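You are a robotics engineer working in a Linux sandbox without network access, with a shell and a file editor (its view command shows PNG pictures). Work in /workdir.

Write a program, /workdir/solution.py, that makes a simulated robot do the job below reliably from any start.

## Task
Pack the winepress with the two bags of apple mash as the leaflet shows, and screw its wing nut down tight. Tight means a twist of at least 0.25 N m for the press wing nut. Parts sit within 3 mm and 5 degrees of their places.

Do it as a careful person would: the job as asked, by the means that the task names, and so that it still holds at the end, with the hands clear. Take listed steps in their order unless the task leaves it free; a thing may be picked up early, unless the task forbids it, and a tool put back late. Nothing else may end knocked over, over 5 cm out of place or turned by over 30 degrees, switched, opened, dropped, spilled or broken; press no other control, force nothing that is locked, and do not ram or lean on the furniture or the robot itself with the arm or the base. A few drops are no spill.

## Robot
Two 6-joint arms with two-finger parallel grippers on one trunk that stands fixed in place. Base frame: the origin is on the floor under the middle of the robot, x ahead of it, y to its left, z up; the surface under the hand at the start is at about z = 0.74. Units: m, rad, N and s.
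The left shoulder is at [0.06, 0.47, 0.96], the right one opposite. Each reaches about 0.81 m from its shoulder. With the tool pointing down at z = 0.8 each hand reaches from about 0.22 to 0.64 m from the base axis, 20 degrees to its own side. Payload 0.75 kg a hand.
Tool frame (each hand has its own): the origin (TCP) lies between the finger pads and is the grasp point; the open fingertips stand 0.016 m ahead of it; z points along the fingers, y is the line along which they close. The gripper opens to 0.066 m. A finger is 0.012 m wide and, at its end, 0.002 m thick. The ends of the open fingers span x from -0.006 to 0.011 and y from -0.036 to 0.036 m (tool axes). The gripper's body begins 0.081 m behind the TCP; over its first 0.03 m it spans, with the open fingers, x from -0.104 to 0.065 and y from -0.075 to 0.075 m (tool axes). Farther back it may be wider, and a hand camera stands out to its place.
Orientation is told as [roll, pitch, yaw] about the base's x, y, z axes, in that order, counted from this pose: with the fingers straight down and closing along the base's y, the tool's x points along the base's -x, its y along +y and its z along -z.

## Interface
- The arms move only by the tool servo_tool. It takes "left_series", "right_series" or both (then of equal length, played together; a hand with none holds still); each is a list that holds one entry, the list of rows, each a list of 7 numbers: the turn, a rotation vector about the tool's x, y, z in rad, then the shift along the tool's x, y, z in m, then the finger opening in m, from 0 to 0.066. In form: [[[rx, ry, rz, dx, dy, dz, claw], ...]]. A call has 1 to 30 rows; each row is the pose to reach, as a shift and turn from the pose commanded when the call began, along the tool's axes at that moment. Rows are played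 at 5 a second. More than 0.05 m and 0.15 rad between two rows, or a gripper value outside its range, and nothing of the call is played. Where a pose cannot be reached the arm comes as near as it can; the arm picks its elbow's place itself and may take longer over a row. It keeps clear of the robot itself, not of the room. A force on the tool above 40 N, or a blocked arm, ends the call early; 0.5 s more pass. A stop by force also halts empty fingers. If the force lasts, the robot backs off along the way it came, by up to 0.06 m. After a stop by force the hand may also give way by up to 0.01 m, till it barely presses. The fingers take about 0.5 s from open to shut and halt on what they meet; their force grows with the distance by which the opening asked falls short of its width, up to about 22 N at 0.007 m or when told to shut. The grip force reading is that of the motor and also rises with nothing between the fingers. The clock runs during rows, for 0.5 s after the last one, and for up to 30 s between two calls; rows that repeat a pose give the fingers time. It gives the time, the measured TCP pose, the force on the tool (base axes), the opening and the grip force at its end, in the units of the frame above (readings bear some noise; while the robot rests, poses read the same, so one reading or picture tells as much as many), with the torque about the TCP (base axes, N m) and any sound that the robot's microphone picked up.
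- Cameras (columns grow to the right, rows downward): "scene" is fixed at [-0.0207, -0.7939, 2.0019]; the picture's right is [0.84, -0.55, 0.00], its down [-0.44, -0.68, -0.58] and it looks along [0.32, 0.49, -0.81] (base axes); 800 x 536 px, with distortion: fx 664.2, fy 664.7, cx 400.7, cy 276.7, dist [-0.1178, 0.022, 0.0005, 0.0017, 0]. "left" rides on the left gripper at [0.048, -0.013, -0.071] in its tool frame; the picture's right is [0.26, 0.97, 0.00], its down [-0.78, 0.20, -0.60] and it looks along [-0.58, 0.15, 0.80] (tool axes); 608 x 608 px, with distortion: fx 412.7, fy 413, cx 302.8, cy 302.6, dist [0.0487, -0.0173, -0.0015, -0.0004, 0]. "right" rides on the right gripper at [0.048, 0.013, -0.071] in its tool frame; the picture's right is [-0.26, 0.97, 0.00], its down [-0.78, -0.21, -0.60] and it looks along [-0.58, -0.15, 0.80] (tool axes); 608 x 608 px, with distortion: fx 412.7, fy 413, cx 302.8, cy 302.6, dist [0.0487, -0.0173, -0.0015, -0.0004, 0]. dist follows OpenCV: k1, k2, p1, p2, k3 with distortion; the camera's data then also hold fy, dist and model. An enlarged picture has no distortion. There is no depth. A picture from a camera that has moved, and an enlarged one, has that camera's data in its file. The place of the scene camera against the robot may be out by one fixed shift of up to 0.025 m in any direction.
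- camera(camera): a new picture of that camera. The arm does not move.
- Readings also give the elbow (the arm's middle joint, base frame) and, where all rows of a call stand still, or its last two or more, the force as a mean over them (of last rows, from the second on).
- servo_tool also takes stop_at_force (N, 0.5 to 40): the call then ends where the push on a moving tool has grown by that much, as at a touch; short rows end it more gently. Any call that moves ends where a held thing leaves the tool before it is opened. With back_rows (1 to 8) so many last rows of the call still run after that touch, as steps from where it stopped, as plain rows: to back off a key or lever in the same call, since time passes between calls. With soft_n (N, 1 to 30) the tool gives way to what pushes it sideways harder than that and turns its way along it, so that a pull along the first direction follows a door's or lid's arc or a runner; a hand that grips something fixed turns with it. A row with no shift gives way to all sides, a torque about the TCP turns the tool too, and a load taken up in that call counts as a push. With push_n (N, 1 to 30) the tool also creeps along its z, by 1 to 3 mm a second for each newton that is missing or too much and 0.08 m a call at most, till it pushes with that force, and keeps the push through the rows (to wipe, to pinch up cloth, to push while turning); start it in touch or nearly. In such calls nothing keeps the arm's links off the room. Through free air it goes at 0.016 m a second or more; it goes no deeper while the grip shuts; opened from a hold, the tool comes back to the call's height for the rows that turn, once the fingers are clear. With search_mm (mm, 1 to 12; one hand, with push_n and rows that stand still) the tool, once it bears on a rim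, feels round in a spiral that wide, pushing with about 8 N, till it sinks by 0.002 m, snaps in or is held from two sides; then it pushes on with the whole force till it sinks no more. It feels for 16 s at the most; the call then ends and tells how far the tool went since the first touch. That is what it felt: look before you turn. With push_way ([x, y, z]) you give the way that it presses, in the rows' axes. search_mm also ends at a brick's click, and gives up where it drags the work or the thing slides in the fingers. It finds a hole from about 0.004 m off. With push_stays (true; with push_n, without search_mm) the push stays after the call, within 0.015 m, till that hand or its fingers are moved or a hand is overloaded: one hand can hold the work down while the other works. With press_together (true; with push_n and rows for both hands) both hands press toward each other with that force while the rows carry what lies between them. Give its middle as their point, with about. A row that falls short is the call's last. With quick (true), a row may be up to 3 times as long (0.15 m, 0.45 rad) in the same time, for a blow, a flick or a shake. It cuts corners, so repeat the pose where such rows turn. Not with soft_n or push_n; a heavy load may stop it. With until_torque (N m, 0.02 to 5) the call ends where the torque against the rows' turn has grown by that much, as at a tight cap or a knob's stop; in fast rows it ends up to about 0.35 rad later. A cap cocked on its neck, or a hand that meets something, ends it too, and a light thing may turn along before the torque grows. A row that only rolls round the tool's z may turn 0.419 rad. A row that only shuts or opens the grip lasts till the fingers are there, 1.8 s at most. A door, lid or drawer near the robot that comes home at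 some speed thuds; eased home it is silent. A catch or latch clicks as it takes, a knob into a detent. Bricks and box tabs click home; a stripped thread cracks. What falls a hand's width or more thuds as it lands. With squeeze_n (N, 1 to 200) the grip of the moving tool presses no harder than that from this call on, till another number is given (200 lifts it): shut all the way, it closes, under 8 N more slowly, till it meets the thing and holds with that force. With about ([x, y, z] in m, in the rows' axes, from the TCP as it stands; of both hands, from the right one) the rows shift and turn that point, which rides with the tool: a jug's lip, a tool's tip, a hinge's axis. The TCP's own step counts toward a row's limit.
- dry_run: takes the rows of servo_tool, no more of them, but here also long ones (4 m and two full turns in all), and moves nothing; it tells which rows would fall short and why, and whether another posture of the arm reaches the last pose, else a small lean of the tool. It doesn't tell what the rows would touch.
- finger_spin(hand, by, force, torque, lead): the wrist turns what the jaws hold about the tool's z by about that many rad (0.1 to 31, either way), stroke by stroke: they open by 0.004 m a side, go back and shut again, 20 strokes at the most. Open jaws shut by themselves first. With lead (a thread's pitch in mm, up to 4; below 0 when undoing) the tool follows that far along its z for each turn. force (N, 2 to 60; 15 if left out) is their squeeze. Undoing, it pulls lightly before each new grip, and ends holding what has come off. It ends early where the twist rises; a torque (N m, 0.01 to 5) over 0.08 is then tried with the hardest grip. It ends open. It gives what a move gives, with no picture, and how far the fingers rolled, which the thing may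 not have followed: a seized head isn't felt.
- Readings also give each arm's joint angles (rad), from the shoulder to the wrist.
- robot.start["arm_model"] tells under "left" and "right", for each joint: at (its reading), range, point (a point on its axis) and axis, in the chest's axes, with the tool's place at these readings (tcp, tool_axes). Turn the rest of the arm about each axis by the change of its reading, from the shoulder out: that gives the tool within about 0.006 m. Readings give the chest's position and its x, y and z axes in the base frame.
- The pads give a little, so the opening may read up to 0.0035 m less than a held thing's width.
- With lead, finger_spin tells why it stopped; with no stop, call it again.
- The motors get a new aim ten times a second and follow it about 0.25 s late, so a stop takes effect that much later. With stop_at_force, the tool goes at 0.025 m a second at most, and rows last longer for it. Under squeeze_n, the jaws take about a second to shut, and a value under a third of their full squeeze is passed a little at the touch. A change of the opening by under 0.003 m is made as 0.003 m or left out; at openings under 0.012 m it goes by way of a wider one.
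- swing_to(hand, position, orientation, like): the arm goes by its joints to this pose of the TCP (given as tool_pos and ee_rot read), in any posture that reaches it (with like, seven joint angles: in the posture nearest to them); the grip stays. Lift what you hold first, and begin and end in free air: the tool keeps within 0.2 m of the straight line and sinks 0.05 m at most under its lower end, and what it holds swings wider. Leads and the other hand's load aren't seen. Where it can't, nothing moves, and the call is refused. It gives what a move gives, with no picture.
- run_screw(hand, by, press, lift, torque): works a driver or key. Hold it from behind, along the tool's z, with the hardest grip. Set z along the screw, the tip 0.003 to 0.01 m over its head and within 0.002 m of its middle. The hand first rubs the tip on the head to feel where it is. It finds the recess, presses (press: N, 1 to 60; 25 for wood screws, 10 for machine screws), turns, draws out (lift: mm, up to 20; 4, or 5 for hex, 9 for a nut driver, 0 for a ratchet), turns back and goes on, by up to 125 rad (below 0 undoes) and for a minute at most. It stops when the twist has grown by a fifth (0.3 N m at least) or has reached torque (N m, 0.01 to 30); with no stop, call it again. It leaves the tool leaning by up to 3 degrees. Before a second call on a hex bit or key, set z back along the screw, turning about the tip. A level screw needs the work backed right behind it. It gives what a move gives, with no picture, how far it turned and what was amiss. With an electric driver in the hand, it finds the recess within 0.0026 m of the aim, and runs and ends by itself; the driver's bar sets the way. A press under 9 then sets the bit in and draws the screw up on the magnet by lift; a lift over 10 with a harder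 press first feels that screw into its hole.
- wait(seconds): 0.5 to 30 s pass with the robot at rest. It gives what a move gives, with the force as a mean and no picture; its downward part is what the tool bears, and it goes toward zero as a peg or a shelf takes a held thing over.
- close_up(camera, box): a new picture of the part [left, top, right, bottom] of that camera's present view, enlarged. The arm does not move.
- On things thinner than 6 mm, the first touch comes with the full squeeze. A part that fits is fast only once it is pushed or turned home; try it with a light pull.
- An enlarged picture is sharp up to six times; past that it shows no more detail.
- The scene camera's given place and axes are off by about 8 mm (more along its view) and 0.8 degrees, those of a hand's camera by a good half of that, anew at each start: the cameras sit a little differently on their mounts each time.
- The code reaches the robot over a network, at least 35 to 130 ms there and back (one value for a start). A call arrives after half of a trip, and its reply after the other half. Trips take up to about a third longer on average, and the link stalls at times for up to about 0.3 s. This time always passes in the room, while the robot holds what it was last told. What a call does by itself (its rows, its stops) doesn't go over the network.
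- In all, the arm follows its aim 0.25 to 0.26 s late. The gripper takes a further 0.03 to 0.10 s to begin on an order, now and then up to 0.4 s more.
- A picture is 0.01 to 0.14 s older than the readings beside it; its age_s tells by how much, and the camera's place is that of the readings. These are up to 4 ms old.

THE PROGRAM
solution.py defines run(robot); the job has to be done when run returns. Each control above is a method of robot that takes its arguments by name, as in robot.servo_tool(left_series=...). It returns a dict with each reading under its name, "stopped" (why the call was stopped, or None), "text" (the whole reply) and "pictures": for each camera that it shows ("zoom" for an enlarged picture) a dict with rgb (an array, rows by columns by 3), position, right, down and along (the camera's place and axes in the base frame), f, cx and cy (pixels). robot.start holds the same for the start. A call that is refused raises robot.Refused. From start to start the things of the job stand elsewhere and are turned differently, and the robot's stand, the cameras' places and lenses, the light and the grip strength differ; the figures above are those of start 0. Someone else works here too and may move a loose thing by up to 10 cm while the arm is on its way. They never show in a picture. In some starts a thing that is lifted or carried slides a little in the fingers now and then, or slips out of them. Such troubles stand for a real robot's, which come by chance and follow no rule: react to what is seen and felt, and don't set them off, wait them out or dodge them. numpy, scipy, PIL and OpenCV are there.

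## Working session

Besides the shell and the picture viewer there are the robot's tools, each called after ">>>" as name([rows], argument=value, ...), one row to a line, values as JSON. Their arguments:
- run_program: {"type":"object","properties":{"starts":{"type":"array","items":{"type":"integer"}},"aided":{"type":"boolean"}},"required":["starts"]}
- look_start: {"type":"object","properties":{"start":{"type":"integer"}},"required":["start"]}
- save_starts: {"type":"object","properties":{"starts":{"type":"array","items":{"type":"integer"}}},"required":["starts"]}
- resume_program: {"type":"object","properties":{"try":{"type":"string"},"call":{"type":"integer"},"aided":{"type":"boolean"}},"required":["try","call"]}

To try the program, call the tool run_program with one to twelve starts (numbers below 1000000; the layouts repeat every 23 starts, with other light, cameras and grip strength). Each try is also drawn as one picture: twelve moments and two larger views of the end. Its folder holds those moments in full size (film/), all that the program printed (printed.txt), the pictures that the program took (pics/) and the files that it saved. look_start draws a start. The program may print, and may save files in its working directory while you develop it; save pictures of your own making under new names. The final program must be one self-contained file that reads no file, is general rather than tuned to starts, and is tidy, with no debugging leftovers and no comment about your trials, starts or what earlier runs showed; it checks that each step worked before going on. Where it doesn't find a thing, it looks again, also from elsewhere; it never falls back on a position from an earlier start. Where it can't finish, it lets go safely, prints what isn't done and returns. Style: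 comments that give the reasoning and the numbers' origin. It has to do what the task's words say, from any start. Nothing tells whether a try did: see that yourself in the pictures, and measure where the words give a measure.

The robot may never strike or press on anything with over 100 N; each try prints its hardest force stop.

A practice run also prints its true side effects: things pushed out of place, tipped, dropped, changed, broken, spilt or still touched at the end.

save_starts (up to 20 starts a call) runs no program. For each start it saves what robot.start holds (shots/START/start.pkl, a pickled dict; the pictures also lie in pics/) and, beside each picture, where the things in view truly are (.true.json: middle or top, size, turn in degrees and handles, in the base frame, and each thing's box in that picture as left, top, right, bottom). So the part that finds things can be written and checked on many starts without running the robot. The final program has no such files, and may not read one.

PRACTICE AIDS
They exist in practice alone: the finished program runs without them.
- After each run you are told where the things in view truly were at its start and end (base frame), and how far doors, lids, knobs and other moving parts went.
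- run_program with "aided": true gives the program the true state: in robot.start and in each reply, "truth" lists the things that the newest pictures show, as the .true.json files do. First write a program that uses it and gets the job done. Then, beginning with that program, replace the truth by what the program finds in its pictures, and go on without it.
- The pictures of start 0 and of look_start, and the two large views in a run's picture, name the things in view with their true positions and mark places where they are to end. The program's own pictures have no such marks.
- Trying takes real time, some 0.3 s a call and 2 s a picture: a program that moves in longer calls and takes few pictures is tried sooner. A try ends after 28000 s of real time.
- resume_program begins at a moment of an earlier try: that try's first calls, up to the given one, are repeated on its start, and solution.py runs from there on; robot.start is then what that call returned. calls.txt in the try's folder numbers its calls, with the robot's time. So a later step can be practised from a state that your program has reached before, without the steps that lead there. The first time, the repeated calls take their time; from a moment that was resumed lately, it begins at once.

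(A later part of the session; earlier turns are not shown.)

```bash
cd /workdir && cat src/80_job.py
```

```text
# ---------------------------------------------------------------- the job

def squared_up(lay, grasp):
    """How a part that lay so between the open fingers lies once they have shut on the site of this
    grasp: centred between the pads and turned flat against them."""
    site, across = apply(lay @ grasp, PAD), lay[:3, :3] @ unit(grasp[:3, 1] * (1, 1, 0))
    return pose(site * (1, 0, 1), turn(np.cross(across, (0, 1, 0)))) @ pose(-site) @ lay


def lined_up(thing, target):
    """The pose of a part once it is slid and turned to stand over a target; height and tilt stay."""
    now, then = (flat(*apply(at, thing.shape.middle * (1, 1, 0))[:2], 0, yaw_of(at)) for at in (thing.pose, target))
    return then @ inv(now) @ thing.pose


class Packer:
    """Brings the parts to their places, one at a time."""

    def __init__(self, bench):
        self.bench, self.twist = bench, None
        self.planner = self.errand = None
        self.detours = 0                # moves that led to no place since the last one that did

    # -- one part

    def grasp(self, arm, thing, k):
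        """Close in on a part, looking at it three times, and shut the fingers. Returns how it lies in the hand."""
        bench, kind = self.bench, thing.kind
        grasp, width = kind.grasps[k], kind.widths[k]

        def look():
            return bench.views_of_press(arm, thing) if thing.place else [bench.look(arm, thing.middle)]

        roomy = reach_gap(bench.room(arm, [thing], alone=False), kind, thing.pose, grasp, width + ROOMY) > 4 * MM
        arm.opening = min(width + (ROOMY if roomy else NARROW + 2 * MM), WIDE_OPEN)
        bench.travel(arm, arm.joints(backed(thing.pose @ grasp, LOOK)))
        views = []
        for ahead, across in ((32 * MM, 7), (0, 3)):
            views += look()
            bench.locate(thing, views, across)
            arm.slide_to(backed(thing.pose @ grasp, ahead), within=1.2 * MM)
        bench.locate(thing, views + look(), 2)
        if norm(step_of(inv(thing.pose @ grasp) @ arm.tool())[:3]) > 1.5 * MM:
            arm.slide_to(thing.pose @ grasp, within=1.2 * MM)
        arm.set_fingers(0)
        if not -8 * MM < arm.width - width < 3 * MM or arm.width < EMPTY:
            raise Trouble(f"the fingers closed to {arm.width / MM:.0f} mm on the {kind.name}")
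        lay = squared_up(inv(arm.tool()) @ thing.pose, grasp)
        # Which way up a fallen block lies, 22 or 24 mm wide, the fingers tell better than pictures.
        if kind is BLOCKS and kind.true[k] and (arm.width > 21.9 * MM) != (width > 23 * MM):
            lay = lay @ pose(BLOCK.middle, about(0, np.pi / 2)) @ pose(-BLOCK.middle)
        return lay

    def hold(self, arm, thing, lay):
        arm.load, arm.grip, arm.gripped, arm.grip_seen = thing, lay, lay, 0.85
        self.errand, thing.place = thing.place, None

    def check_load(self, arm):
        if not self.bench.see_load(arm, [self.bench.look(arm, arm.tool()[:3, 3])]):
            raise Trouble(f"the {arm.load.kind.name} does not lie in the hand as it should")

    def take(self, arm, k, thing):
        self.bench.park(self.bench.other(arm))
        self.hold(arm, thing, self.grasp(arm, thing, k))
        arm.slide_to(shifted(arm.tool(arm.goal), lift_of(thing.kind) * UP), 0.2, within=6 * MM)
        self.check_load(arm)

    def hand_over(self, giver, at, k):
        bench, taker = self.bench, self.bench.other(giver)
        bench.travel(giver, giver.joints(at @ inv(giver.grip)))
        self.check_load(giver)
        lay = self.grasp(taker, giver.load, k)
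        self.hold(taker, self.let_go(giver, NARROW), lay)
        giver.slide_to(backed(giver.tool(giver.goal), LOOK), 0.25)
        self.check_load(taker)
        bench.park(giver)

    def guide(self, arm, target, within):
        """Bring the held part to a pose, correcting by what the cameras see there. Returns False
        if it has shifted in the fingers, as it does when it catches on something."""
        grip = arm.grip
        for _ in range(3):
            arm.slide_to(target @ inv(arm.grip), 0.2, within=0.7 * within)
            self.bench.see_load(arm, self.bench.views_of_press(arm))
            if offset(arm.load.shape, grip, arm.grip) > 4 * MM:
                return False
            if offset(arm.load.shape, arm.load.pose, lined_up(arm.load, target)) < within:
                break
        return True

    def entry(self, place, target):
        """Pins and boards have to find their way into the basket halves as these really stand."""
        middle = apply(target, place.kind.shape.middle)
        drifts = [apply(t.pose @ inv(t.place.frame), middle) - middle for t in self.bench.things if t.place and t.kind is BASKETS]
        return shifted(target, np.mean(drifts, 0) * (1, 1, 0)) if drifts and place.kind in (PINS, BOARDS) else target

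    def lead_in(self, arm, place, turned_by, way):
        """Follow the way into a place, going back one stage whenever the part catches."""
        stage = 0
        for _ in range(len(way) + 6):
            smooth = self.guide(arm, self.entry(place, place.target(turned_by, *way[stage])), 1.0 * MM if stage else 2.5 * MM)
            stage = stage + 1 if smooth else max(stage - 1, 0)
            if stage == len(way):
                return
        raise Trouble(f"the {place.kind.name} keeps catching on its way in")

    def press_home(self, arm, target):
        """Lower the held part onto its seat. Where it is held up, circle with a light push till it sinks."""
        for radius in (0, 2 * MM, 3 * MM, 4 * MM):
            high = arm.load.pose[2, 3] - target[2, 3]
            if radius:
                angles = np.linspace(0, 4 * np.pi, 17)[1:]
                circle = np.c_[np.cos(angles), np.sin(angles), np.zeros(16)] * radius * np.sin(angles / 4)[:, None]
                tools = np.array([shifted(target @ inv(arm.grip), shift + max(high - 4 * MM, -MM) * UP) for shift in circle])
                arm.follow(arm.joints(tools), 0.04, free=False)
                high = (arm.tool() @ arm.grip)[2, 3] - target[2, 3]
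            for _ in range(8):
                arm.slide_to(shifted(target, max(high - 5 * MM, -MM) * UP) @ inv(arm.grip), 0.15, free=False)
                before, high = high, (arm.tool() @ arm.grip)[2, 3] - target[2, 3]
                if before < 4 * MM or before - high < 2 * MM:
                    break
            self.bench.see_load(arm, self.bench.views_of_press(arm))
            if arm.load.pose[2, 3] - target[2, 3] < 4.5 * MM:
                return
        raise Trouble(f"the {arm.load.kind.name} does not go home")

    def centre(self, arm, target):
        """Pressing home leaves a part a millimetre or two off. Ease it a hair off its seat and correct that."""
        load, height = arm.load, arm.load.pose[2, 3] + 1.5 * MM
        for _ in range(4):
            wanted = lined_up(load, target)
            if offset(load.shape, load.pose, wanted) < 0.9 * MM:
                return
            arm.slide_to(shifted(wanted, (height - wanted[2, 3]) * UP) @ inv(arm.grip), 0.15, within=0.7 * MM)
            self.bench.see_load(arm, self.bench.views_of_press(arm))

    def let_go(self, arm, spare):
        thing, arm.load = arm.load, None
        thing.expect(arm.tool() @ arm.grip)
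        arm.set_fingers(arm.width + 2 * MM + spare)
        return thing

    def start_thread(self, arm, place, turned_by):
        """Give the nut up to a quarter turn. If the arm is stopped in that, the nut is on its thread all the same."""
        for twist in np.arange(1, 7) * 15 * DEG:
            tool = place.target(turned_by - twist, 0, -3 * MM) @ inv(arm.grip)
            if arm.line(tool) is None or arm.line(backed(tool, LOOK), tool) is None:
                return
            try:
                arm.slide_to(tool, free=False)
            except Trouble:
                return arm.anchor()

    def put(self, arm, place, turned_by):
        bench, kind, way = self.bench, place.kind, place.kind.way
        if self.errand is place:                # it was only lifted off its seat, to be put in anew
            way = [(0, lift_of(kind)), way[-1]]
        else:
            bench.travel(arm, arm.joints(place.target(turned_by, *way[0]) @ inv(arm.grip)))
        arm.load.expect(arm.tool() @ arm.grip)
        bench.watch(arm, np.array([place.target(turned_by, out, up) for out, up in (*way, (0, 0))]))
        bench.see_load(arm, bench.views_of_press(arm))
        self.lead_in(arm, place, turned_by, way)
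        self.press_home(arm, self.entry(place, place.target(turned_by)))
        if kind is NUTS:
            self.start_thread(arm, place, turned_by)
        else:
            self.centre(arm, place.target(turned_by))
        self.leave(arm, place)
        self.detours = 0

    def set_straight(self, arm, k, thing):
        """Slide a part that rests a little off its place."""
        bench, place = self.bench, thing.place
        bench.park(bench.other(arm))
        self.hold(arm, thing, self.grasp(arm, thing, k))
        bench.watch(arm, thing.pose[None])
        bench.see_load(arm, bench.views_of_press(arm))
        self.centre(arm, place.target(place.nearest_turn(thing.pose)))
        self.leave(arm, place)

    def leave(self, arm, place):
        thing, views = self.let_go(arm, NARROW), []
        thing.place, thing.resting, thing.checked = place, False, False
        thing.times_put += 1
        for back in (30 * MM, 40 * MM):
            arm.slide_to(backed(arm.tool(arm.goal), back), 0.25)
            views += self.bench.views_of_press(arm, thing)
        if not self.bench.inspect(thing, views):
            raise Trouble(f"the {thing.kind.name} is not seen in its place")

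    def set_down(self, arm, attitudes):
        """Set the load down on the table in the first of these attitudes that can be done, if any."""
        bench = self.bench
        at = next((at for at in (self.planner.stopover(arm, attitude) for attitude in attitudes) if at is not None), None)
        if at is None:
            return False
        bench.travel(arm, arm.joints(shifted(at, LIFT * UP) @ inv(arm.grip)))
        bench.see_load(arm, [bench.look(arm, at[:3, 3])])
        arm.slide_to(shifted(at, 3 * MM * UP) @ inv(arm.grip), 0.2, within=2 * MM)
        arm.slide_to(shifted(at, -2 * MM * UP) @ inv(arm.grip), 0.15, free=False)
        thing = self.let_go(arm, ROOMY - 2 * MM)
        thing.expect(at)
        arm.slide_to(backed(arm.tool(arm.goal), LOOK))
        if thing.upright:
            bench.locate(thing, [bench.look(arm, thing.middle)], 4)
        else:
            bench.lose(thing)                   # it may have settled any way
        return True

    def deliver(self, arm):
        """Put the load in its place. If this hand can't, set it down for a better grasp or pass it on."""
        for _ in range(3):
            offer = self.planner.place(arm)
            if offer:
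                return self.put(arm, *offer)
            self.detours += 1
            if self.set_down(arm, arm.load.kind.rests):
                return None
            offer = self.planner.meeting(arm)
            if offer is None:
                break
            self.hand_over(arm, *offer)
            arm = self.bench.other(arm)
        raise Trouble(f"the {arm.load.kind.name} can't be brought to its place as it is held")

    def choose(self, things, places, patient):
        self.planner = Planner(self.bench, things, places)
        offer = self.planner.pick(patient)
        if offer is None:
            raise Trouble(f"no grasp reaches a {places[0].kind.name}")
        return offer

    def bring_one(self, places):
        kind = places[0].kind
        things = [t for t in self.bench.things if t.kind is kind and t.place in (None, *places)]
        if not things:
            raise Trouble(f"no {kind.name} is in sight")
        arm, k, thing = self.choose(things, places, patient=self.detours > 0)
        if thing.slides_home:
            self.set_straight(arm, k, thing)
        else:
            self.take(arm, k, thing)
            self.deliver(arm)

    def take_off(self, thing):
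        """Take a part out of the press again, the way it went in, and set it down."""
        place, turned_by = thing.place, thing.place.nearest_turn(thing.pose)
        if thing.kind is NUTS:
            self.undo(thing, place.frame[2, 3] + PITCH)
        arm, k, _ = self.choose([thing], [place], patient=True)
        self.take(arm, k, thing)
        for out, up in (stage for stage in thing.kind.way[::-1] if stage[1] >= lift_of(thing.kind)):
            arm.slide_to(shifted(arm.tool(arm.goal), (place.target(turned_by, out, up) - thing.pose)[:3, 3]), 0.2)
            thing.expect(arm.tool(arm.goal) @ arm.grip)
        self.unload(arm)

    # -- after a mishap

    def draw_back(self, arm):
        """Get an empty hand clear of whatever it may be near, and park it."""
        if abs(arm.goal - arm.parked).max() > 0.1:
            if arm.width > EMPTY:
                arm.set_fingers(max(arm.opening, arm.width + NARROW))
            back = arm.line(backed(arm.tool(), 50 * MM))
            if back is not None:
                arm.follow(back[1:], 0.3)
            self.bench.park(arm)

    def unload(self, arm):
        """Lift the load clear and set it down: as it should rest or, failing that, as it hangs."""
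        raised = arm.line(shifted(arm.tool(), lift_of(arm.load.kind) * UP))
        if raised is not None:
            arm.follow(raised[1:], 0.2)
        self.bench.see_load(arm, [self.bench.look(arm, arm.tool()[:3, 3])])
        if not self.set_down(arm, [*arm.load.kind.rests, arm.load.pose[:3, :3]]):
            raise Trouble(f"there is no free spot for the {arm.load.kind.name}")

    def free_hands(self):
        bench = self.bench
        for arm in bench.arms:
            if not arm.anchored:
                bench.mishaps.append(arm.tool()[:3, 3])
                arm.anchor()
            if arm.load:
                arm.set_fingers(0)
                if arm.width < EMPTY:
                    bench.lose(self.let_go(arm, 0))
        for arm in sorted(bench.arms, key=lambda arm: arm.load is not None):
            if arm.load:
                self.unload(arm)
            self.draw_back(arm)

    def recover(self):
        self.free_hands()
        self.bench.survey()

    # -- the whole job

    def above(self, place):
        """The parts that later steps have put in, the last step's first."""
        index = next(index for index, step in enumerate(self.bench.steps) if place in step)
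        return [t for step in self.bench.steps[:index:-1] for t in self.bench.things if t.place in step]

    def sits_well(self, thing):
        """A fresh part is held to about half the tolerance, since later steps may nudge it; one that has
        others on it, to what the pictures' own error leaves. The more often it was put, the more is let pass."""
        if any(t.kind is not PINS for t in self.above(thing.place)):
            return thing.place.miss(thing.pose) < 0.75 + 0.05 * thing.times_put
        return thing.resting and thing.place.miss(thing.pose, fresh=True) < 0.45 + 0.1 * thing.times_put

    def open_places(self):
        """Those of the first step that has any."""
        steps = ([p for p in step if not any(t.place is p and self.sits_well(t) for t in self.bench.things)] for step in self.bench.steps)
        return next(filter(None, steps), [])

    def undo(self, nut, height):
        self.twist = None
        Crank(self.bench, nut, -1).undo(height)

    def screw_down(self):
        for thing in self.bench.things:
            thing.checked = False
        self.twist = Crank(self.bench, next(t for t in self.bench.things if t.kind is NUTS), 1).screw_down()

    def see_to(self, places):
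        """Pins are always within reach. They leave a basket half play enough to slide it, as a slackened
        nut does the upper blocks. Anything else that lies on a faulty part has to come off first."""
        kind, above = places[0].kind, self.above(places[0])
        slight = all(any(t.place is p and t.slides_home and t.times_put < 5 for t in self.bench.things) for p in places)
        if not above or kind is PINS or slight and kind is BASKETS and above[0].kind is PINS:
            self.bring_one(places)
        elif not slight or [t.kind for t in above] != [NUTS]:
            self.take_off(above[0])
        elif above[0].pose[2, 3] < SEAT + 3 * MM:
            self.undo(above[0], SEAT + 5 * MM)
        else:
            self.bring_one(places)

    def next_move(self):
        """Do what comes next, but first find what is lost and check each step that seems finished.
        Returns whether there was anything left to do."""
        bench = self.bench
        if bench.mishaps or any(map(bench.missing, KINDS)) or not bench.undisturbed():
            bench.survey()
        places = self.open_places()
        step = next((step for step in bench.steps if places and places[0] in step), [])
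        if any(t.place and not t.checked and t.place not in step and t.kind is not NUTS for t in bench.things):
            bench.check_press()
        elif places:
            self.see_to(places)
        elif self.twist:
            return False
        else:
            self.screw_down()
        return True

    def pack(self):
        """Make move after move, putting things in order after each mishap, for as long as there is hope."""
        shaken, most, moves = False, 0, 0
        while moves < 45:
            placed = sum(thing.place is not None for thing in self.bench.things)
            moves, most = (0, placed) if placed > most else (moves + 1, most)
            try:
                if shaken:
                    self.recover()
                elif not self.next_move():
                    return
                shaken = False
            except Trouble as trouble:
                print(f"Trying again: {trouble}.")
                shaken = True
        raise Trouble("it did not work out after many tries")

    def stand_back(self):
        for _ in range(3):
            try:
                return self.free_hands()
            except Trouble as trouble:
                print(f"Could not draw back: {trouble}.")

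    def report(self):
        for places in self.bench.steps[:-1]:
            for place in places:
                if not any(t.place is place and t.resting and place.miss(t.pose) < 1 for t in self.bench.things):
                    print(f"Not done: a {place.kind.name} is not in its place.")
        print(f"The wing nut is tight, at about {self.twist:.2f} N m." if self.twist else "Not done: the wing nut is not tight.")


def run(robot):
    bench, packer = Bench(robot), None
    try:
        bench.set_up()
        packer = Packer(bench)
        packer.pack()
    except Trouble as trouble:
        print(f"Stopping: {trouble}.")
    if packer:
        packer.stand_back()
        packer.report()
    else:
        print("Not done: nothing has been packed.")
```

```bash
cd /workdir && cat src/50_arm.py src/55_kinds.py
```

```text
# ---------------------------------------------------------------- the arms

# Link lengths, the upper arm's kink and the joints' ranges (less a margin), from robot.start["arm_model"].
# The wrist's pitch is kept from straight, where its two rolls could not be told apart.
UPPER, FORE, HAND, KINK = 0.30594, 0.3, 0.2, 0.1974
LOWEST = np.array([-2.9, -1.7, 0.62, -2.6, 0.22, -2.98])
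HIGHEST = np.array([2.9, 1.17, 2.95, 2.6, 2.12, 2.98])
RESERVE = np.array([[0.15, 0.1, 0.2, 0.3, 0.15, 0.05], [0.15, 0.04, 0.04, 0.3, 0.04, 0.05]])
WIDE_OPEN = 0.066
EMPTY = 3 * MM                      # shut fingers that read less hold nothing
COUNT = 0.00153                     # one step of a joint's encoder, rad
STIFFNESS = np.array([100, 300, 220, 30, 60, 30])       # N m / rad, roughly, from leaning on a stop


class Trouble(Exception):
    """A step did not work out; the caller may try it again."""


def forward(q):
    """Elbow, wrist and tool pose, counted from the shoulder, for joint angles [..., 6]."""
    waist = about(2, q[..., 0])
    elbow = UPPER * (waist @ about(1, q[..., 1] + KINK))[..., 2]
    fore = waist @ about(1, q[..., 1] + q[..., 2])
    wrist = elbow + FORE * fore[..., 2]
    rot = fore @ about(2, q[..., 3]) @ about(1, q[..., 4]) @ about(2, q[..., 5])
    return elbow, wrist, pose(wrist + HAND * rot[..., 2], rot)


def inverse(tool):
    """The joint angles for tool poses; a pose out of reach gives a straight elbow."""
    x, y, z = np.moveaxis(tool[..., :3, 3] - HAND * tool[..., :3, 2], -1, 0)
    bend = np.arccos(np.clip((x * x + y * y + z * z - UPPER ** 2 - FORE ** 2) / (2 * UPPER * FORE), -1, 1))
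    waist = np.arctan2(y, x)
    lean = np.arctan2(np.hypot(x, y), z) - np.arctan2(FORE * np.sin(bend), UPPER + FORE * np.cos(bend))
    m = about(1, -lean - bend) @ about(2, -waist) @ tool[..., :3, :3]
    return np.stack([waist, lean - KINK, bend + KINK, np.arctan2(m[..., 1, 2], m[..., 0, 2]),
                     np.arccos(np.clip(m[..., 2, 2], -1, 1)), np.arctan2(m[..., 2, 1], -m[..., 2, 0])], -1)


def jacobian(q):
    """How the TCP shifts with each joint."""
    tools = forward(q + np.vstack([np.zeros(6), 1e-5 * np.eye(6)]))[2]
    return (tools[1:, :3, 3] - tools[0, :3, 3]).T / 1e-5


def reachable(q, reserve=0.0):
    """`reserve` is the share of RESERVE that may be drawn on."""
    return ((q > LOWEST - reserve * RESERVE[0]) & (q < HIGHEST + reserve * RESERVE[1])).all(-1)


def strides(q):
    """The steps between postures, each as a share of what one row may move."""
    tool = forward(q)[2]
    cosine = ((tool[1:, :3, :3] * tool[:-1, :3, :3]).sum((1, 2)) - 1) / 2
    return np.maximum(norm(np.diff(tool[:, :3, 3], axis=0)) / 0.05, np.arccos(np.clip(cosine, -1, 1)) / 0.15)


def between(path, spacing):
    """The path through joint space, filled in so that no joint steps farther than `spacing`."""
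    legs = [np.linspace(a, b, int(abs(b - a).max() / spacing) + 2)[1:] for a, b in zip(path, path[1:])]
    return np.vstack([path[:1], *legs])


class Arm:
    """One arm: where its tool truly is for a reading, and how to get it to a pose despite friction.
    Joint angles are kept as read, mirrored for the left arm so that one model serves both."""

    def __init__(self, robot, name):
        self.robot, self.name, self.side = robot, name, 1 if name == "left" else -1
        self.mirror = np.array([-self.side, 1, 1, -self.side, 1, -self.side])
        self.shoulder = pose((0.06, 0.47 * self.side, 0.96))
        self.parked = np.array([-1.7 * self.side, -0.4, 1.97, 0, 1.57, 0])     # over the plinth, out of all pictures' way
        self.read(robot.start)
        stated = Rotation.from_euler("xyz", robot.start[name + "_ee_rot"]).as_matrix() @ np.diag([-1, 1, -1])
        self.given_mount = inv(pose(robot.start[name + "_tool_pos"], stated)) @ stated_pose(robot.start["pictures"][name])
        # What the readings get wrong: six joint offsets, the pose of the base, that of the camera.
        self.errors, self.sightings = np.zeros(18), []
        self.fix = np.eye(4)                # what the latest picture adds to that, good only nearby
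        self.opening, self.load, self.grip = WIDE_OPEN, None, np.eye(4)
        self.goal, self.way, self.learnt = self.q.copy(), np.zeros(6), np.zeros((2, 6))
        self.palm, self.sent, self.watching = palm_shape(self.side), None, False

    def read(self, reply):
        self.q = np.array(reply[self.name + "_joint angles"])[[0, 1, 3, 4, 5, 6]] * self.mirror
        self.width, self.force = reply[self.name + "_width"], np.array(reply[self.name + "_wrist_force"])

    # -- the calibrated model

    @property
    def base(self):
        return self.fix @ self.shoulder @ step(self.errors[6:12])

    @property
    def mount(self):
        return self.given_mount @ step(self.errors[12:])

    def tool(self, q=None):
        return self.base @ forward((self.q if q is None else q) + self.errors[:6])[2]

    def joints(self, tool):
        return inverse(inv(self.base) @ tool) - self.errors[:6]

    def calibrate(self):
        """Fit the errors to the sightings: (reading, camera pose, information), where a sighting
        without a reading is that of the camera against its own fingers."""
        spread = np.r_[[0.05] * 6, 0.03, 0.03, 0.004, 0.006, 0.006, 0.03, [0.007] * 3, [0.012] * 3]
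        floor = np.diag(np.r_[[0.5 * MM] * 3, [0.1 * DEG] * 3] ** 2)
        roots = [np.linalg.inv(np.linalg.cholesky(np.linalg.inv(information + np.eye(6)) + floor))
                 for _, _, information in self.sightings]

        def misses(e):
            base, mount = self.shoulder @ step(e[6:12]), self.given_mount @ step(e[12:])
            rows = [root @ step_of(inv(seen) @ (mount if q is None else base @ forward(q + e[:6])[2] @ mount))
                    for (q, seen, _), root in zip(self.sightings, roots)]
            return np.concatenate(rows + [e / spread])

        self.errors = least_squares(misses, self.errors, x_scale=spread, loss="soft_l1", f_scale=2.0).x
        self.fix = np.eye(4)
        return norm(misses(self.errors)[:-18].reshape(-1, 6))

    def fingers(self, frame, shapes=FAT_FINGERS, rough=None, width=None):
        return [Body(shapes[side], frame @ flat(y=side * (width or self.width) / 2), rough=rough) for side in (1, -1)]

    def bodies(self, q=None, width=None):
        """The arm as the other one has to reckon with it, and as it may stand in a camera's way."""
        q = self.q if q is None else q
        tool, (elbow, wrist, _) = self.tool(q), forward(q + self.errors[:6])
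        chain = [*apply(self.base, [(0, 0, -0.2), (0, 0, 0), elbow, wrist]), apply(tool, (0, 0, -0.15))]
        parts = self.fingers(tool, width=width) + [Body(self.palm, tool)]
        for a, b in zip(chain, chain[1:]):
            axis = unit(b - a)
            across = unit(np.cross(axis, (0.6, 0.8, 0.01)))
            parts.append(Body(limb_shape(round(norm(b - a), 2)), pose(a, np.c_[across, np.cross(axis, across), axis])))
        return parts

    # -- moving

    def lead(self, q, way):
        """How far the command has to run ahead of joints that move the given way (-1 or 1 each).
        Sag and friction were measured by stepping the joints to and fro; at the shoulder both
        grow with the weight's moment. What a move shows beyond that is kept in `learnt`."""
        elbow, wrist, _ = forward(q)
        moment = 6.7 * UPPER * np.sin(q[1] + KINK) + 10.9 * np.hypot(*wrist[:2])
        sag = np.array([0, 0.002 + 0.0032 * moment, 0.0055, 0, 0, 0])
        friction = np.array([0.003, 0.005 + 0.0011 * moment, 0.008, 0.003, 0.004, 0.003])
        return way * friction - sag + self.learnt[(way > 0).astype(int), np.arange(6)]

    def anchor(self):
        """Rows count from the commanded pose, which is not told at the start or after a stop.
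        A swing to where the arm already is makes it known."""
        self.goal, self.way = self.q.copy(), np.zeros(6)
        self.learnt[:] = 0
        aim = self.q + self.lead(self.q, self.way)
        self.sent = self.shoulder @ forward(aim)[2]
        angles = Rotation.from_matrix(self.sent[:3, :3] @ np.diag([-1, 1, -1])).as_euler("xyz")
        try:
            self.read(self.robot.swing_to(hand=self.name, position=self.sent[:3, 3].tolist(), orientation=angles.tolist(),
                                          like=np.insert(aim * self.mirror, 2, 0).tolist()))
            self.anchored = True
        except self.robot.Refused:
            self.anchored = False

    def play(self, tools, **options):
        """Send commanded poses as rows. Returns why the robot stopped, if it did."""
        for first in range(0, len(tools), 30):
            rows = [np.r_[np.roll(step_of(inv(self.sent) @ t), 3), self.opening].tolist() for t in tools[first:first + 30]]
            try:
                reply = self.robot.servo_tool(**{self.name + "_series": [rows]}, **options)
            except self.robot.Refused as refusal:
                return str(refusal)
            self.read(reply)
            self.sent = tools[first:first + 30][-1]
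            if reply["stopped"]:
                self.goal, self.way, self.anchored = self.q.copy(), np.zeros(6), False
                self.sent = self.shoulder @ forward(self.q)[2]
                return reply["stopped"]
        return None

    def follow(self, path, pace=0.8, free=True, **options):
        """Run through joint waypoints, easing in and out. `pace` is a share of the top speed; a
        move that is not `free` may end in touch, so its end says nothing about friction."""
        fine = between(np.vstack([self.goal, path]), 0.02)
        run = np.r_[0, np.cumsum(strides(fine) + 1e-9)]
        count = int(run[-1] / pace + 2 * min(run[-1] / pace, 1)) + 1
        speeds = np.minimum(np.minimum(np.arange(count) + 1, count - np.arange(count)), 3)
        stations = np.stack([np.interp(np.cumsum(speeds) / speeds.sum() * run[-1], run, joint) for joint in fine.T], 1)
        aims, turned_at, before = [inverse(inv(self.shoulder) @ self.sent)], self.q.copy(), self.q
        self.learnt *= np.exp(-run[-1] / 20)
        for q in stations:
            going = abs(q - turned_at) > 0.6 * COUNT
            self.way, turned_at = np.where(going, np.sign(q - turned_at), self.way), np.where(going, q, turned_at)
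            aim = q + self.lead(q, self.way)
            aims += list(np.linspace(aims[-1], aim, int(strides(np.array([aims[-1], aim]))[0] / 0.92) + 2)[1:])
        stopped = self.play(self.shoulder @ forward(np.array(aims[1:] + aims[-1:]))[2], **options)
        if stopped:
            raise Trouble(f"the {self.name} arm was stopped: {stopped}")
        self.goal = stations[-1]
        short = self.goal - self.q
        if free:
            moved, row = abs(self.q - before) > 1.5 * COUNT, (self.way > 0).astype(int)
            self.learnt[row, np.arange(6)] += np.clip(short, -0.01, 0.01)
            self.learnt[1 - row, np.arange(6)] += 0.5 * moved * np.clip(short, -0.01, 0.01)
            self.learnt = np.clip(self.learnt, -0.025, 0.025)
            if abs(short).max() > 0.08:
                raise Trouble(f"the {self.name} arm fell short of its goal")

    def line(self, end, start=None):
        """Joint waypoints for a straight move of the tool, or None if it can't be made."""
        start = self.tool(self.goal) if start is None else start
        shift, swing = end[:3, 3] - start[:3, 3], turn_of(end[:3, :3] @ start[:3, :3].T)
        shares = np.linspace(0, 1, int(max(norm(shift) / 0.01, norm(swing) / 0.05)) + 2)[:, None]
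        path = self.joints(pose(start[:3, 3] + shares * shift, Rotation.from_rotvec(shares * swing).as_matrix() @ start[:3, :3]))
        return path if reachable(path, 1).all() and abs(np.diff(path, axis=0)).max() < 0.5 else None

    def slide_to(self, end, pace=0.3, within=None, free=True):
        """Move the tool straight to a pose and, if asked, creep on till it reads `within` of it."""
        path = self.line(end)
        if path is None:
            raise Trouble(f"the {self.name} arm can't reach there")
        self.follow(path[1:], pace, free)
        for _ in range(4 if within else 0):
            miss = step_of(inv(end) @ self.tool())
            if norm(miss[:3]) + 0.04 * norm(miss[3:]) < within:
                break
            self.follow(path[-1:], pace)

    def set_fingers(self, opening, **options):
        self.opening = float(np.clip(opening, 0, WIDE_OPEN))
        self.play(np.array([self.sent] * 3), **options)


# ---------------------------------------------------------------- how each part is held and where it goes

PAD = np.array([3.7, 0, 8]) * MM    # middle of the fingertips' gripping faces, in the tool's axes
DOWN = np.diag([-1.0, 1.0, -1.0])   # the tool's axes when it points down and closes along y


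LEANS = np.r_[0, 10, -10, np.arange(20, 181, 8), -np.arange(20, 180, 8)]
ALONG_X, ALONG_Y, ALONG_Z = about(2, np.pi / 2), np.eye(3), about(0, np.pi / 2)     # ways for the fingers to close


class Kind:
    """A sort of part. `sites` are the places to pinch it: point and width in mm, way of closing
    and a cost; `spare` ones serve only when it has fallen over. At each site the hand may lean
    about the closing line, which clears the spindle and lengthens the reach, and face either way.
    `way` leads into the part's place: (outwards, upwards) in mm. `period` is the turn after which
    it looks alike; one that is `two_faced` also does so upside down. `rests` are the attitudes in
    which it may be set down on the table."""

    def __init__(self, name, shape, count, period, sites=(), spare=(), way=(), rough=0.3 * MM, two_faced=False, rests=(np.eye(3),)):
        self.name, self.shape, self.count, self.period, self.rough = name, shape, count, period, rough
        self.two_faced, self.rests = two_faced, rests
        self.way, rows = np.array(way) * MM, []
        for index, (point, width, axes, cost) in enumerate([*sites, *spare]):
            # Tipping the closing line as well makes the part turn as it is gripped: a last resort.
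            for roll in (0,) if cost else (0, 14, -14, 25, -25, 34, -34):
                for lean in LEANS[abs(LEANS) <= 60] if roll else LEANS:
                    for flip in (0, np.pi):
                        rot = axes @ about(0, roll * DEG) @ about(1, lean * DEG) @ DOWN @ about(2, flip)
                        rows.append((pose((point + abs(roll) / 8 * UP) * MM, rot) @ pose(-PAD), axes[:, 1] * np.cos(flip),
                                     (width + abs(roll) / 4) * MM, cost + (4 + abs(roll) / 5 if roll else 0),
                                     index < len(sites) and abs(lean) <= 60, roll == 0))
        if rows:
            self.grasps, self.normals, self.widths, self.costs, self.usual, self.true = map(np.array, zip(*rows))


def bag_site(along, height):
    back = np.sqrt(53 ** 2 - max(abs(along) - 5, 0) ** 2)
    return ((9 + back) / 2, along, height), back - 9, ALONG_X, abs(along) / 20 + abs(height - 50) / 20


def stave_site(angle, height, cost, thickness=9.9):
    return about(2, angle) @ (57.3 + thickness / 2, 0, height), thickness, about(2, angle) @ ALONG_X, cost


BAGS = Kind("bag", BAG, 2, 2 * np.pi, [bag_site(y, z) for y in (0, 16, -16, 21, -21) for z in (50, 56)],
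            [bag_site(y, z) for y in (0, 21, -21) for z in (14, 34)], [(14, 40), (7, 6), (0, 4)], rough=0.9 * MM, two_faced=True)
# The fingers take a stave's top, where they stay above the bag and the outer one bears on the hoop.
BASKETS = Kind("basket half", BASKET, 2, 2 * np.pi, [stave_site(a, 86, round(abs(a) - 0.19, 1) * 1.5) for a in STAVES[1:-1]],
               [stave_site(a, 8, 1 + abs(a), 7.7) for a in STAVES] + [stave_site(a, z, 2, 7.7) for a in STAVES[::7] for z in (42, 52)],
               [(9, 95), (9, 20), (0, 4)])
PINS = Kind("pin", PIN, 2, np.pi, [((0, 0, 13), 8, ALONG_Y, 0), ((0, 0, 12), 32, ALONG_X, 0.3)],
            [((0, y, 9), 32, ALONG_X, 1) for y in (5, -5)], [(0, 42), (0, 27)], rests=about(0, np.array([90, -90]) * DEG))
BOARDS = Kind("board", BOARD, 2, 2 * np.pi, [((28.3, y, 24.5), 17.7, ALONG_X, abs(y) / 25) for y in (0, 12, -12, 22, -22)],
              [((32, 0, 6), 46, ALONG_X, 1)] + [((x, y, 7), 14, ALONG_Z, 1) for x, y in ((48, 0), (10, 26), (10, -26))],
              [(14, 30), (-1, 18), (-0.5, 4)])
BLOCKS = Kind("block", BLOCK, 4, np.pi, [((x, 0, 14), 24, ALONG_Y, (x / 22) ** 2) for x in (0, 14, -14, 22, -22, 31, -31, 38, -38)],
              [((x, y, 11), 22, ALONG_Z, 0.5) for x in (22, -22, 32, -32) for y in (2, -2)], [(8, 25), (0, 4)], two_faced=True)
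NUTS = Kind("wing nut", NUT, 1, np.pi, [((0, 0, 22), 31.2, about(2, a * DEG), abs(a) / 30) for a in (0, 15, -15, 30, -30)],
            [((x, 0, 22), 10.8, ALONG_Y, 3) for x in (42, -42)], [(0, 28), (0, 11)])
HOLDERS = Kind("pin holder", HOLDER, 1, np.pi)
KINDS = (BASKETS, BAGS, HOLDERS, BOARDS, NUTS, BLOCKS, PINS)      # the bulkiest first


class Thing(Body):
    """A loose part; `place` is the place in the press that it has been put to, if any."""

    def __init__(self, kind, at):
        super().__init__(kind.shape, at, rough=kind.rough)
        self.kind, self.place, self.times_put = kind, None, 0
        self.resting = self.checked = False

    @property
    def middle(self):
        return apply(self.pose, self.shape.middle)

    @property
    def slides_home(self):
        return self.place is not None and self.resting and self.place.miss(self.pose) < 2

    @property
    def upright(self):
        return self.pose[2, 2] > np.cos(12 * DEG)


class Place:
    """Where a part belongs: a frame whose x points away from the spindle, and the turns about its z
    at which the part is right. It is put in `lead` farther along y, where a later step drags it back."""

    def __init__(self, kind, frame, turns=(0,), lead=0.0):
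        self.kind, self.frame, self.turns, self.lead = kind, frame, np.array(turns, float), lead

    def target(self, turned_by, out=0.0, up=0.0):
        return self.frame @ flat(out, self.lead, up, turned_by)

    def nearest_turn(self, at):
        return self.turns[abs(wrap(self.turns - yaw_of(inv(self.frame) @ at))).argmin()]

    def miss(self, at, fresh=False):
        """How far a part at this pose is from the place, as a share of the 3 mm and 5 degrees allowed. A `fresh`
        one is judged by where it was aimed, and a fresh basket half by 2.5 degrees, lest the pins miss its
        sockets. The nut needs no such check: the spindle centres it."""
        target, middle = self.target(self.nearest_turn(at)), self.kind.shape.middle
        shift = apply(at, middle) - apply(target, middle) + (not fresh) * self.lead * self.frame[:3, 1]
        turned_by = norm(turn_of((inv(target) @ at)[:3, :3])) * (2 if fresh and self.kind is BASKETS else 1)
        return (self.kind is not NUTS) * max(norm(shift) / (3 * MM), turned_by / (5 * DEG))


def leaflet_steps(press):
    """The places, step by step as the leaflet has them. The heights are those of the parts piled
    up: platform 64, bags 68, boards 30, blocks 22; the baskets stand on the tray's floor. As the nut
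    comes tight, its flange drags the upper blocks a millimetre or two clockwise."""
    def pair(kind, out, height, angle=0.0, turns=(0,), lead=0.0):
        return [Place(kind, press @ flat(yaw=angle + half) @ flat(out * MM, 0, height * MM), turns, lead) for half in (0, np.pi)]

    across = (np.pi / 2, -np.pi / 2)
    return [pair(BAGS, 0, 64), pair(BASKETS, 0, 56), pair(PINS, SOCKET[1], 146, np.pi / 2, across), pair(BOARDS, 0, 132),
            pair(BLOCKS, 28, 162, np.pi / 2, across), pair(BLOCKS, 28, 184, 0, across, 1.2 * MM),
            [Place(NUTS, press @ flat(z=217 * MM), np.arange(24) * 15 * DEG)]]
```

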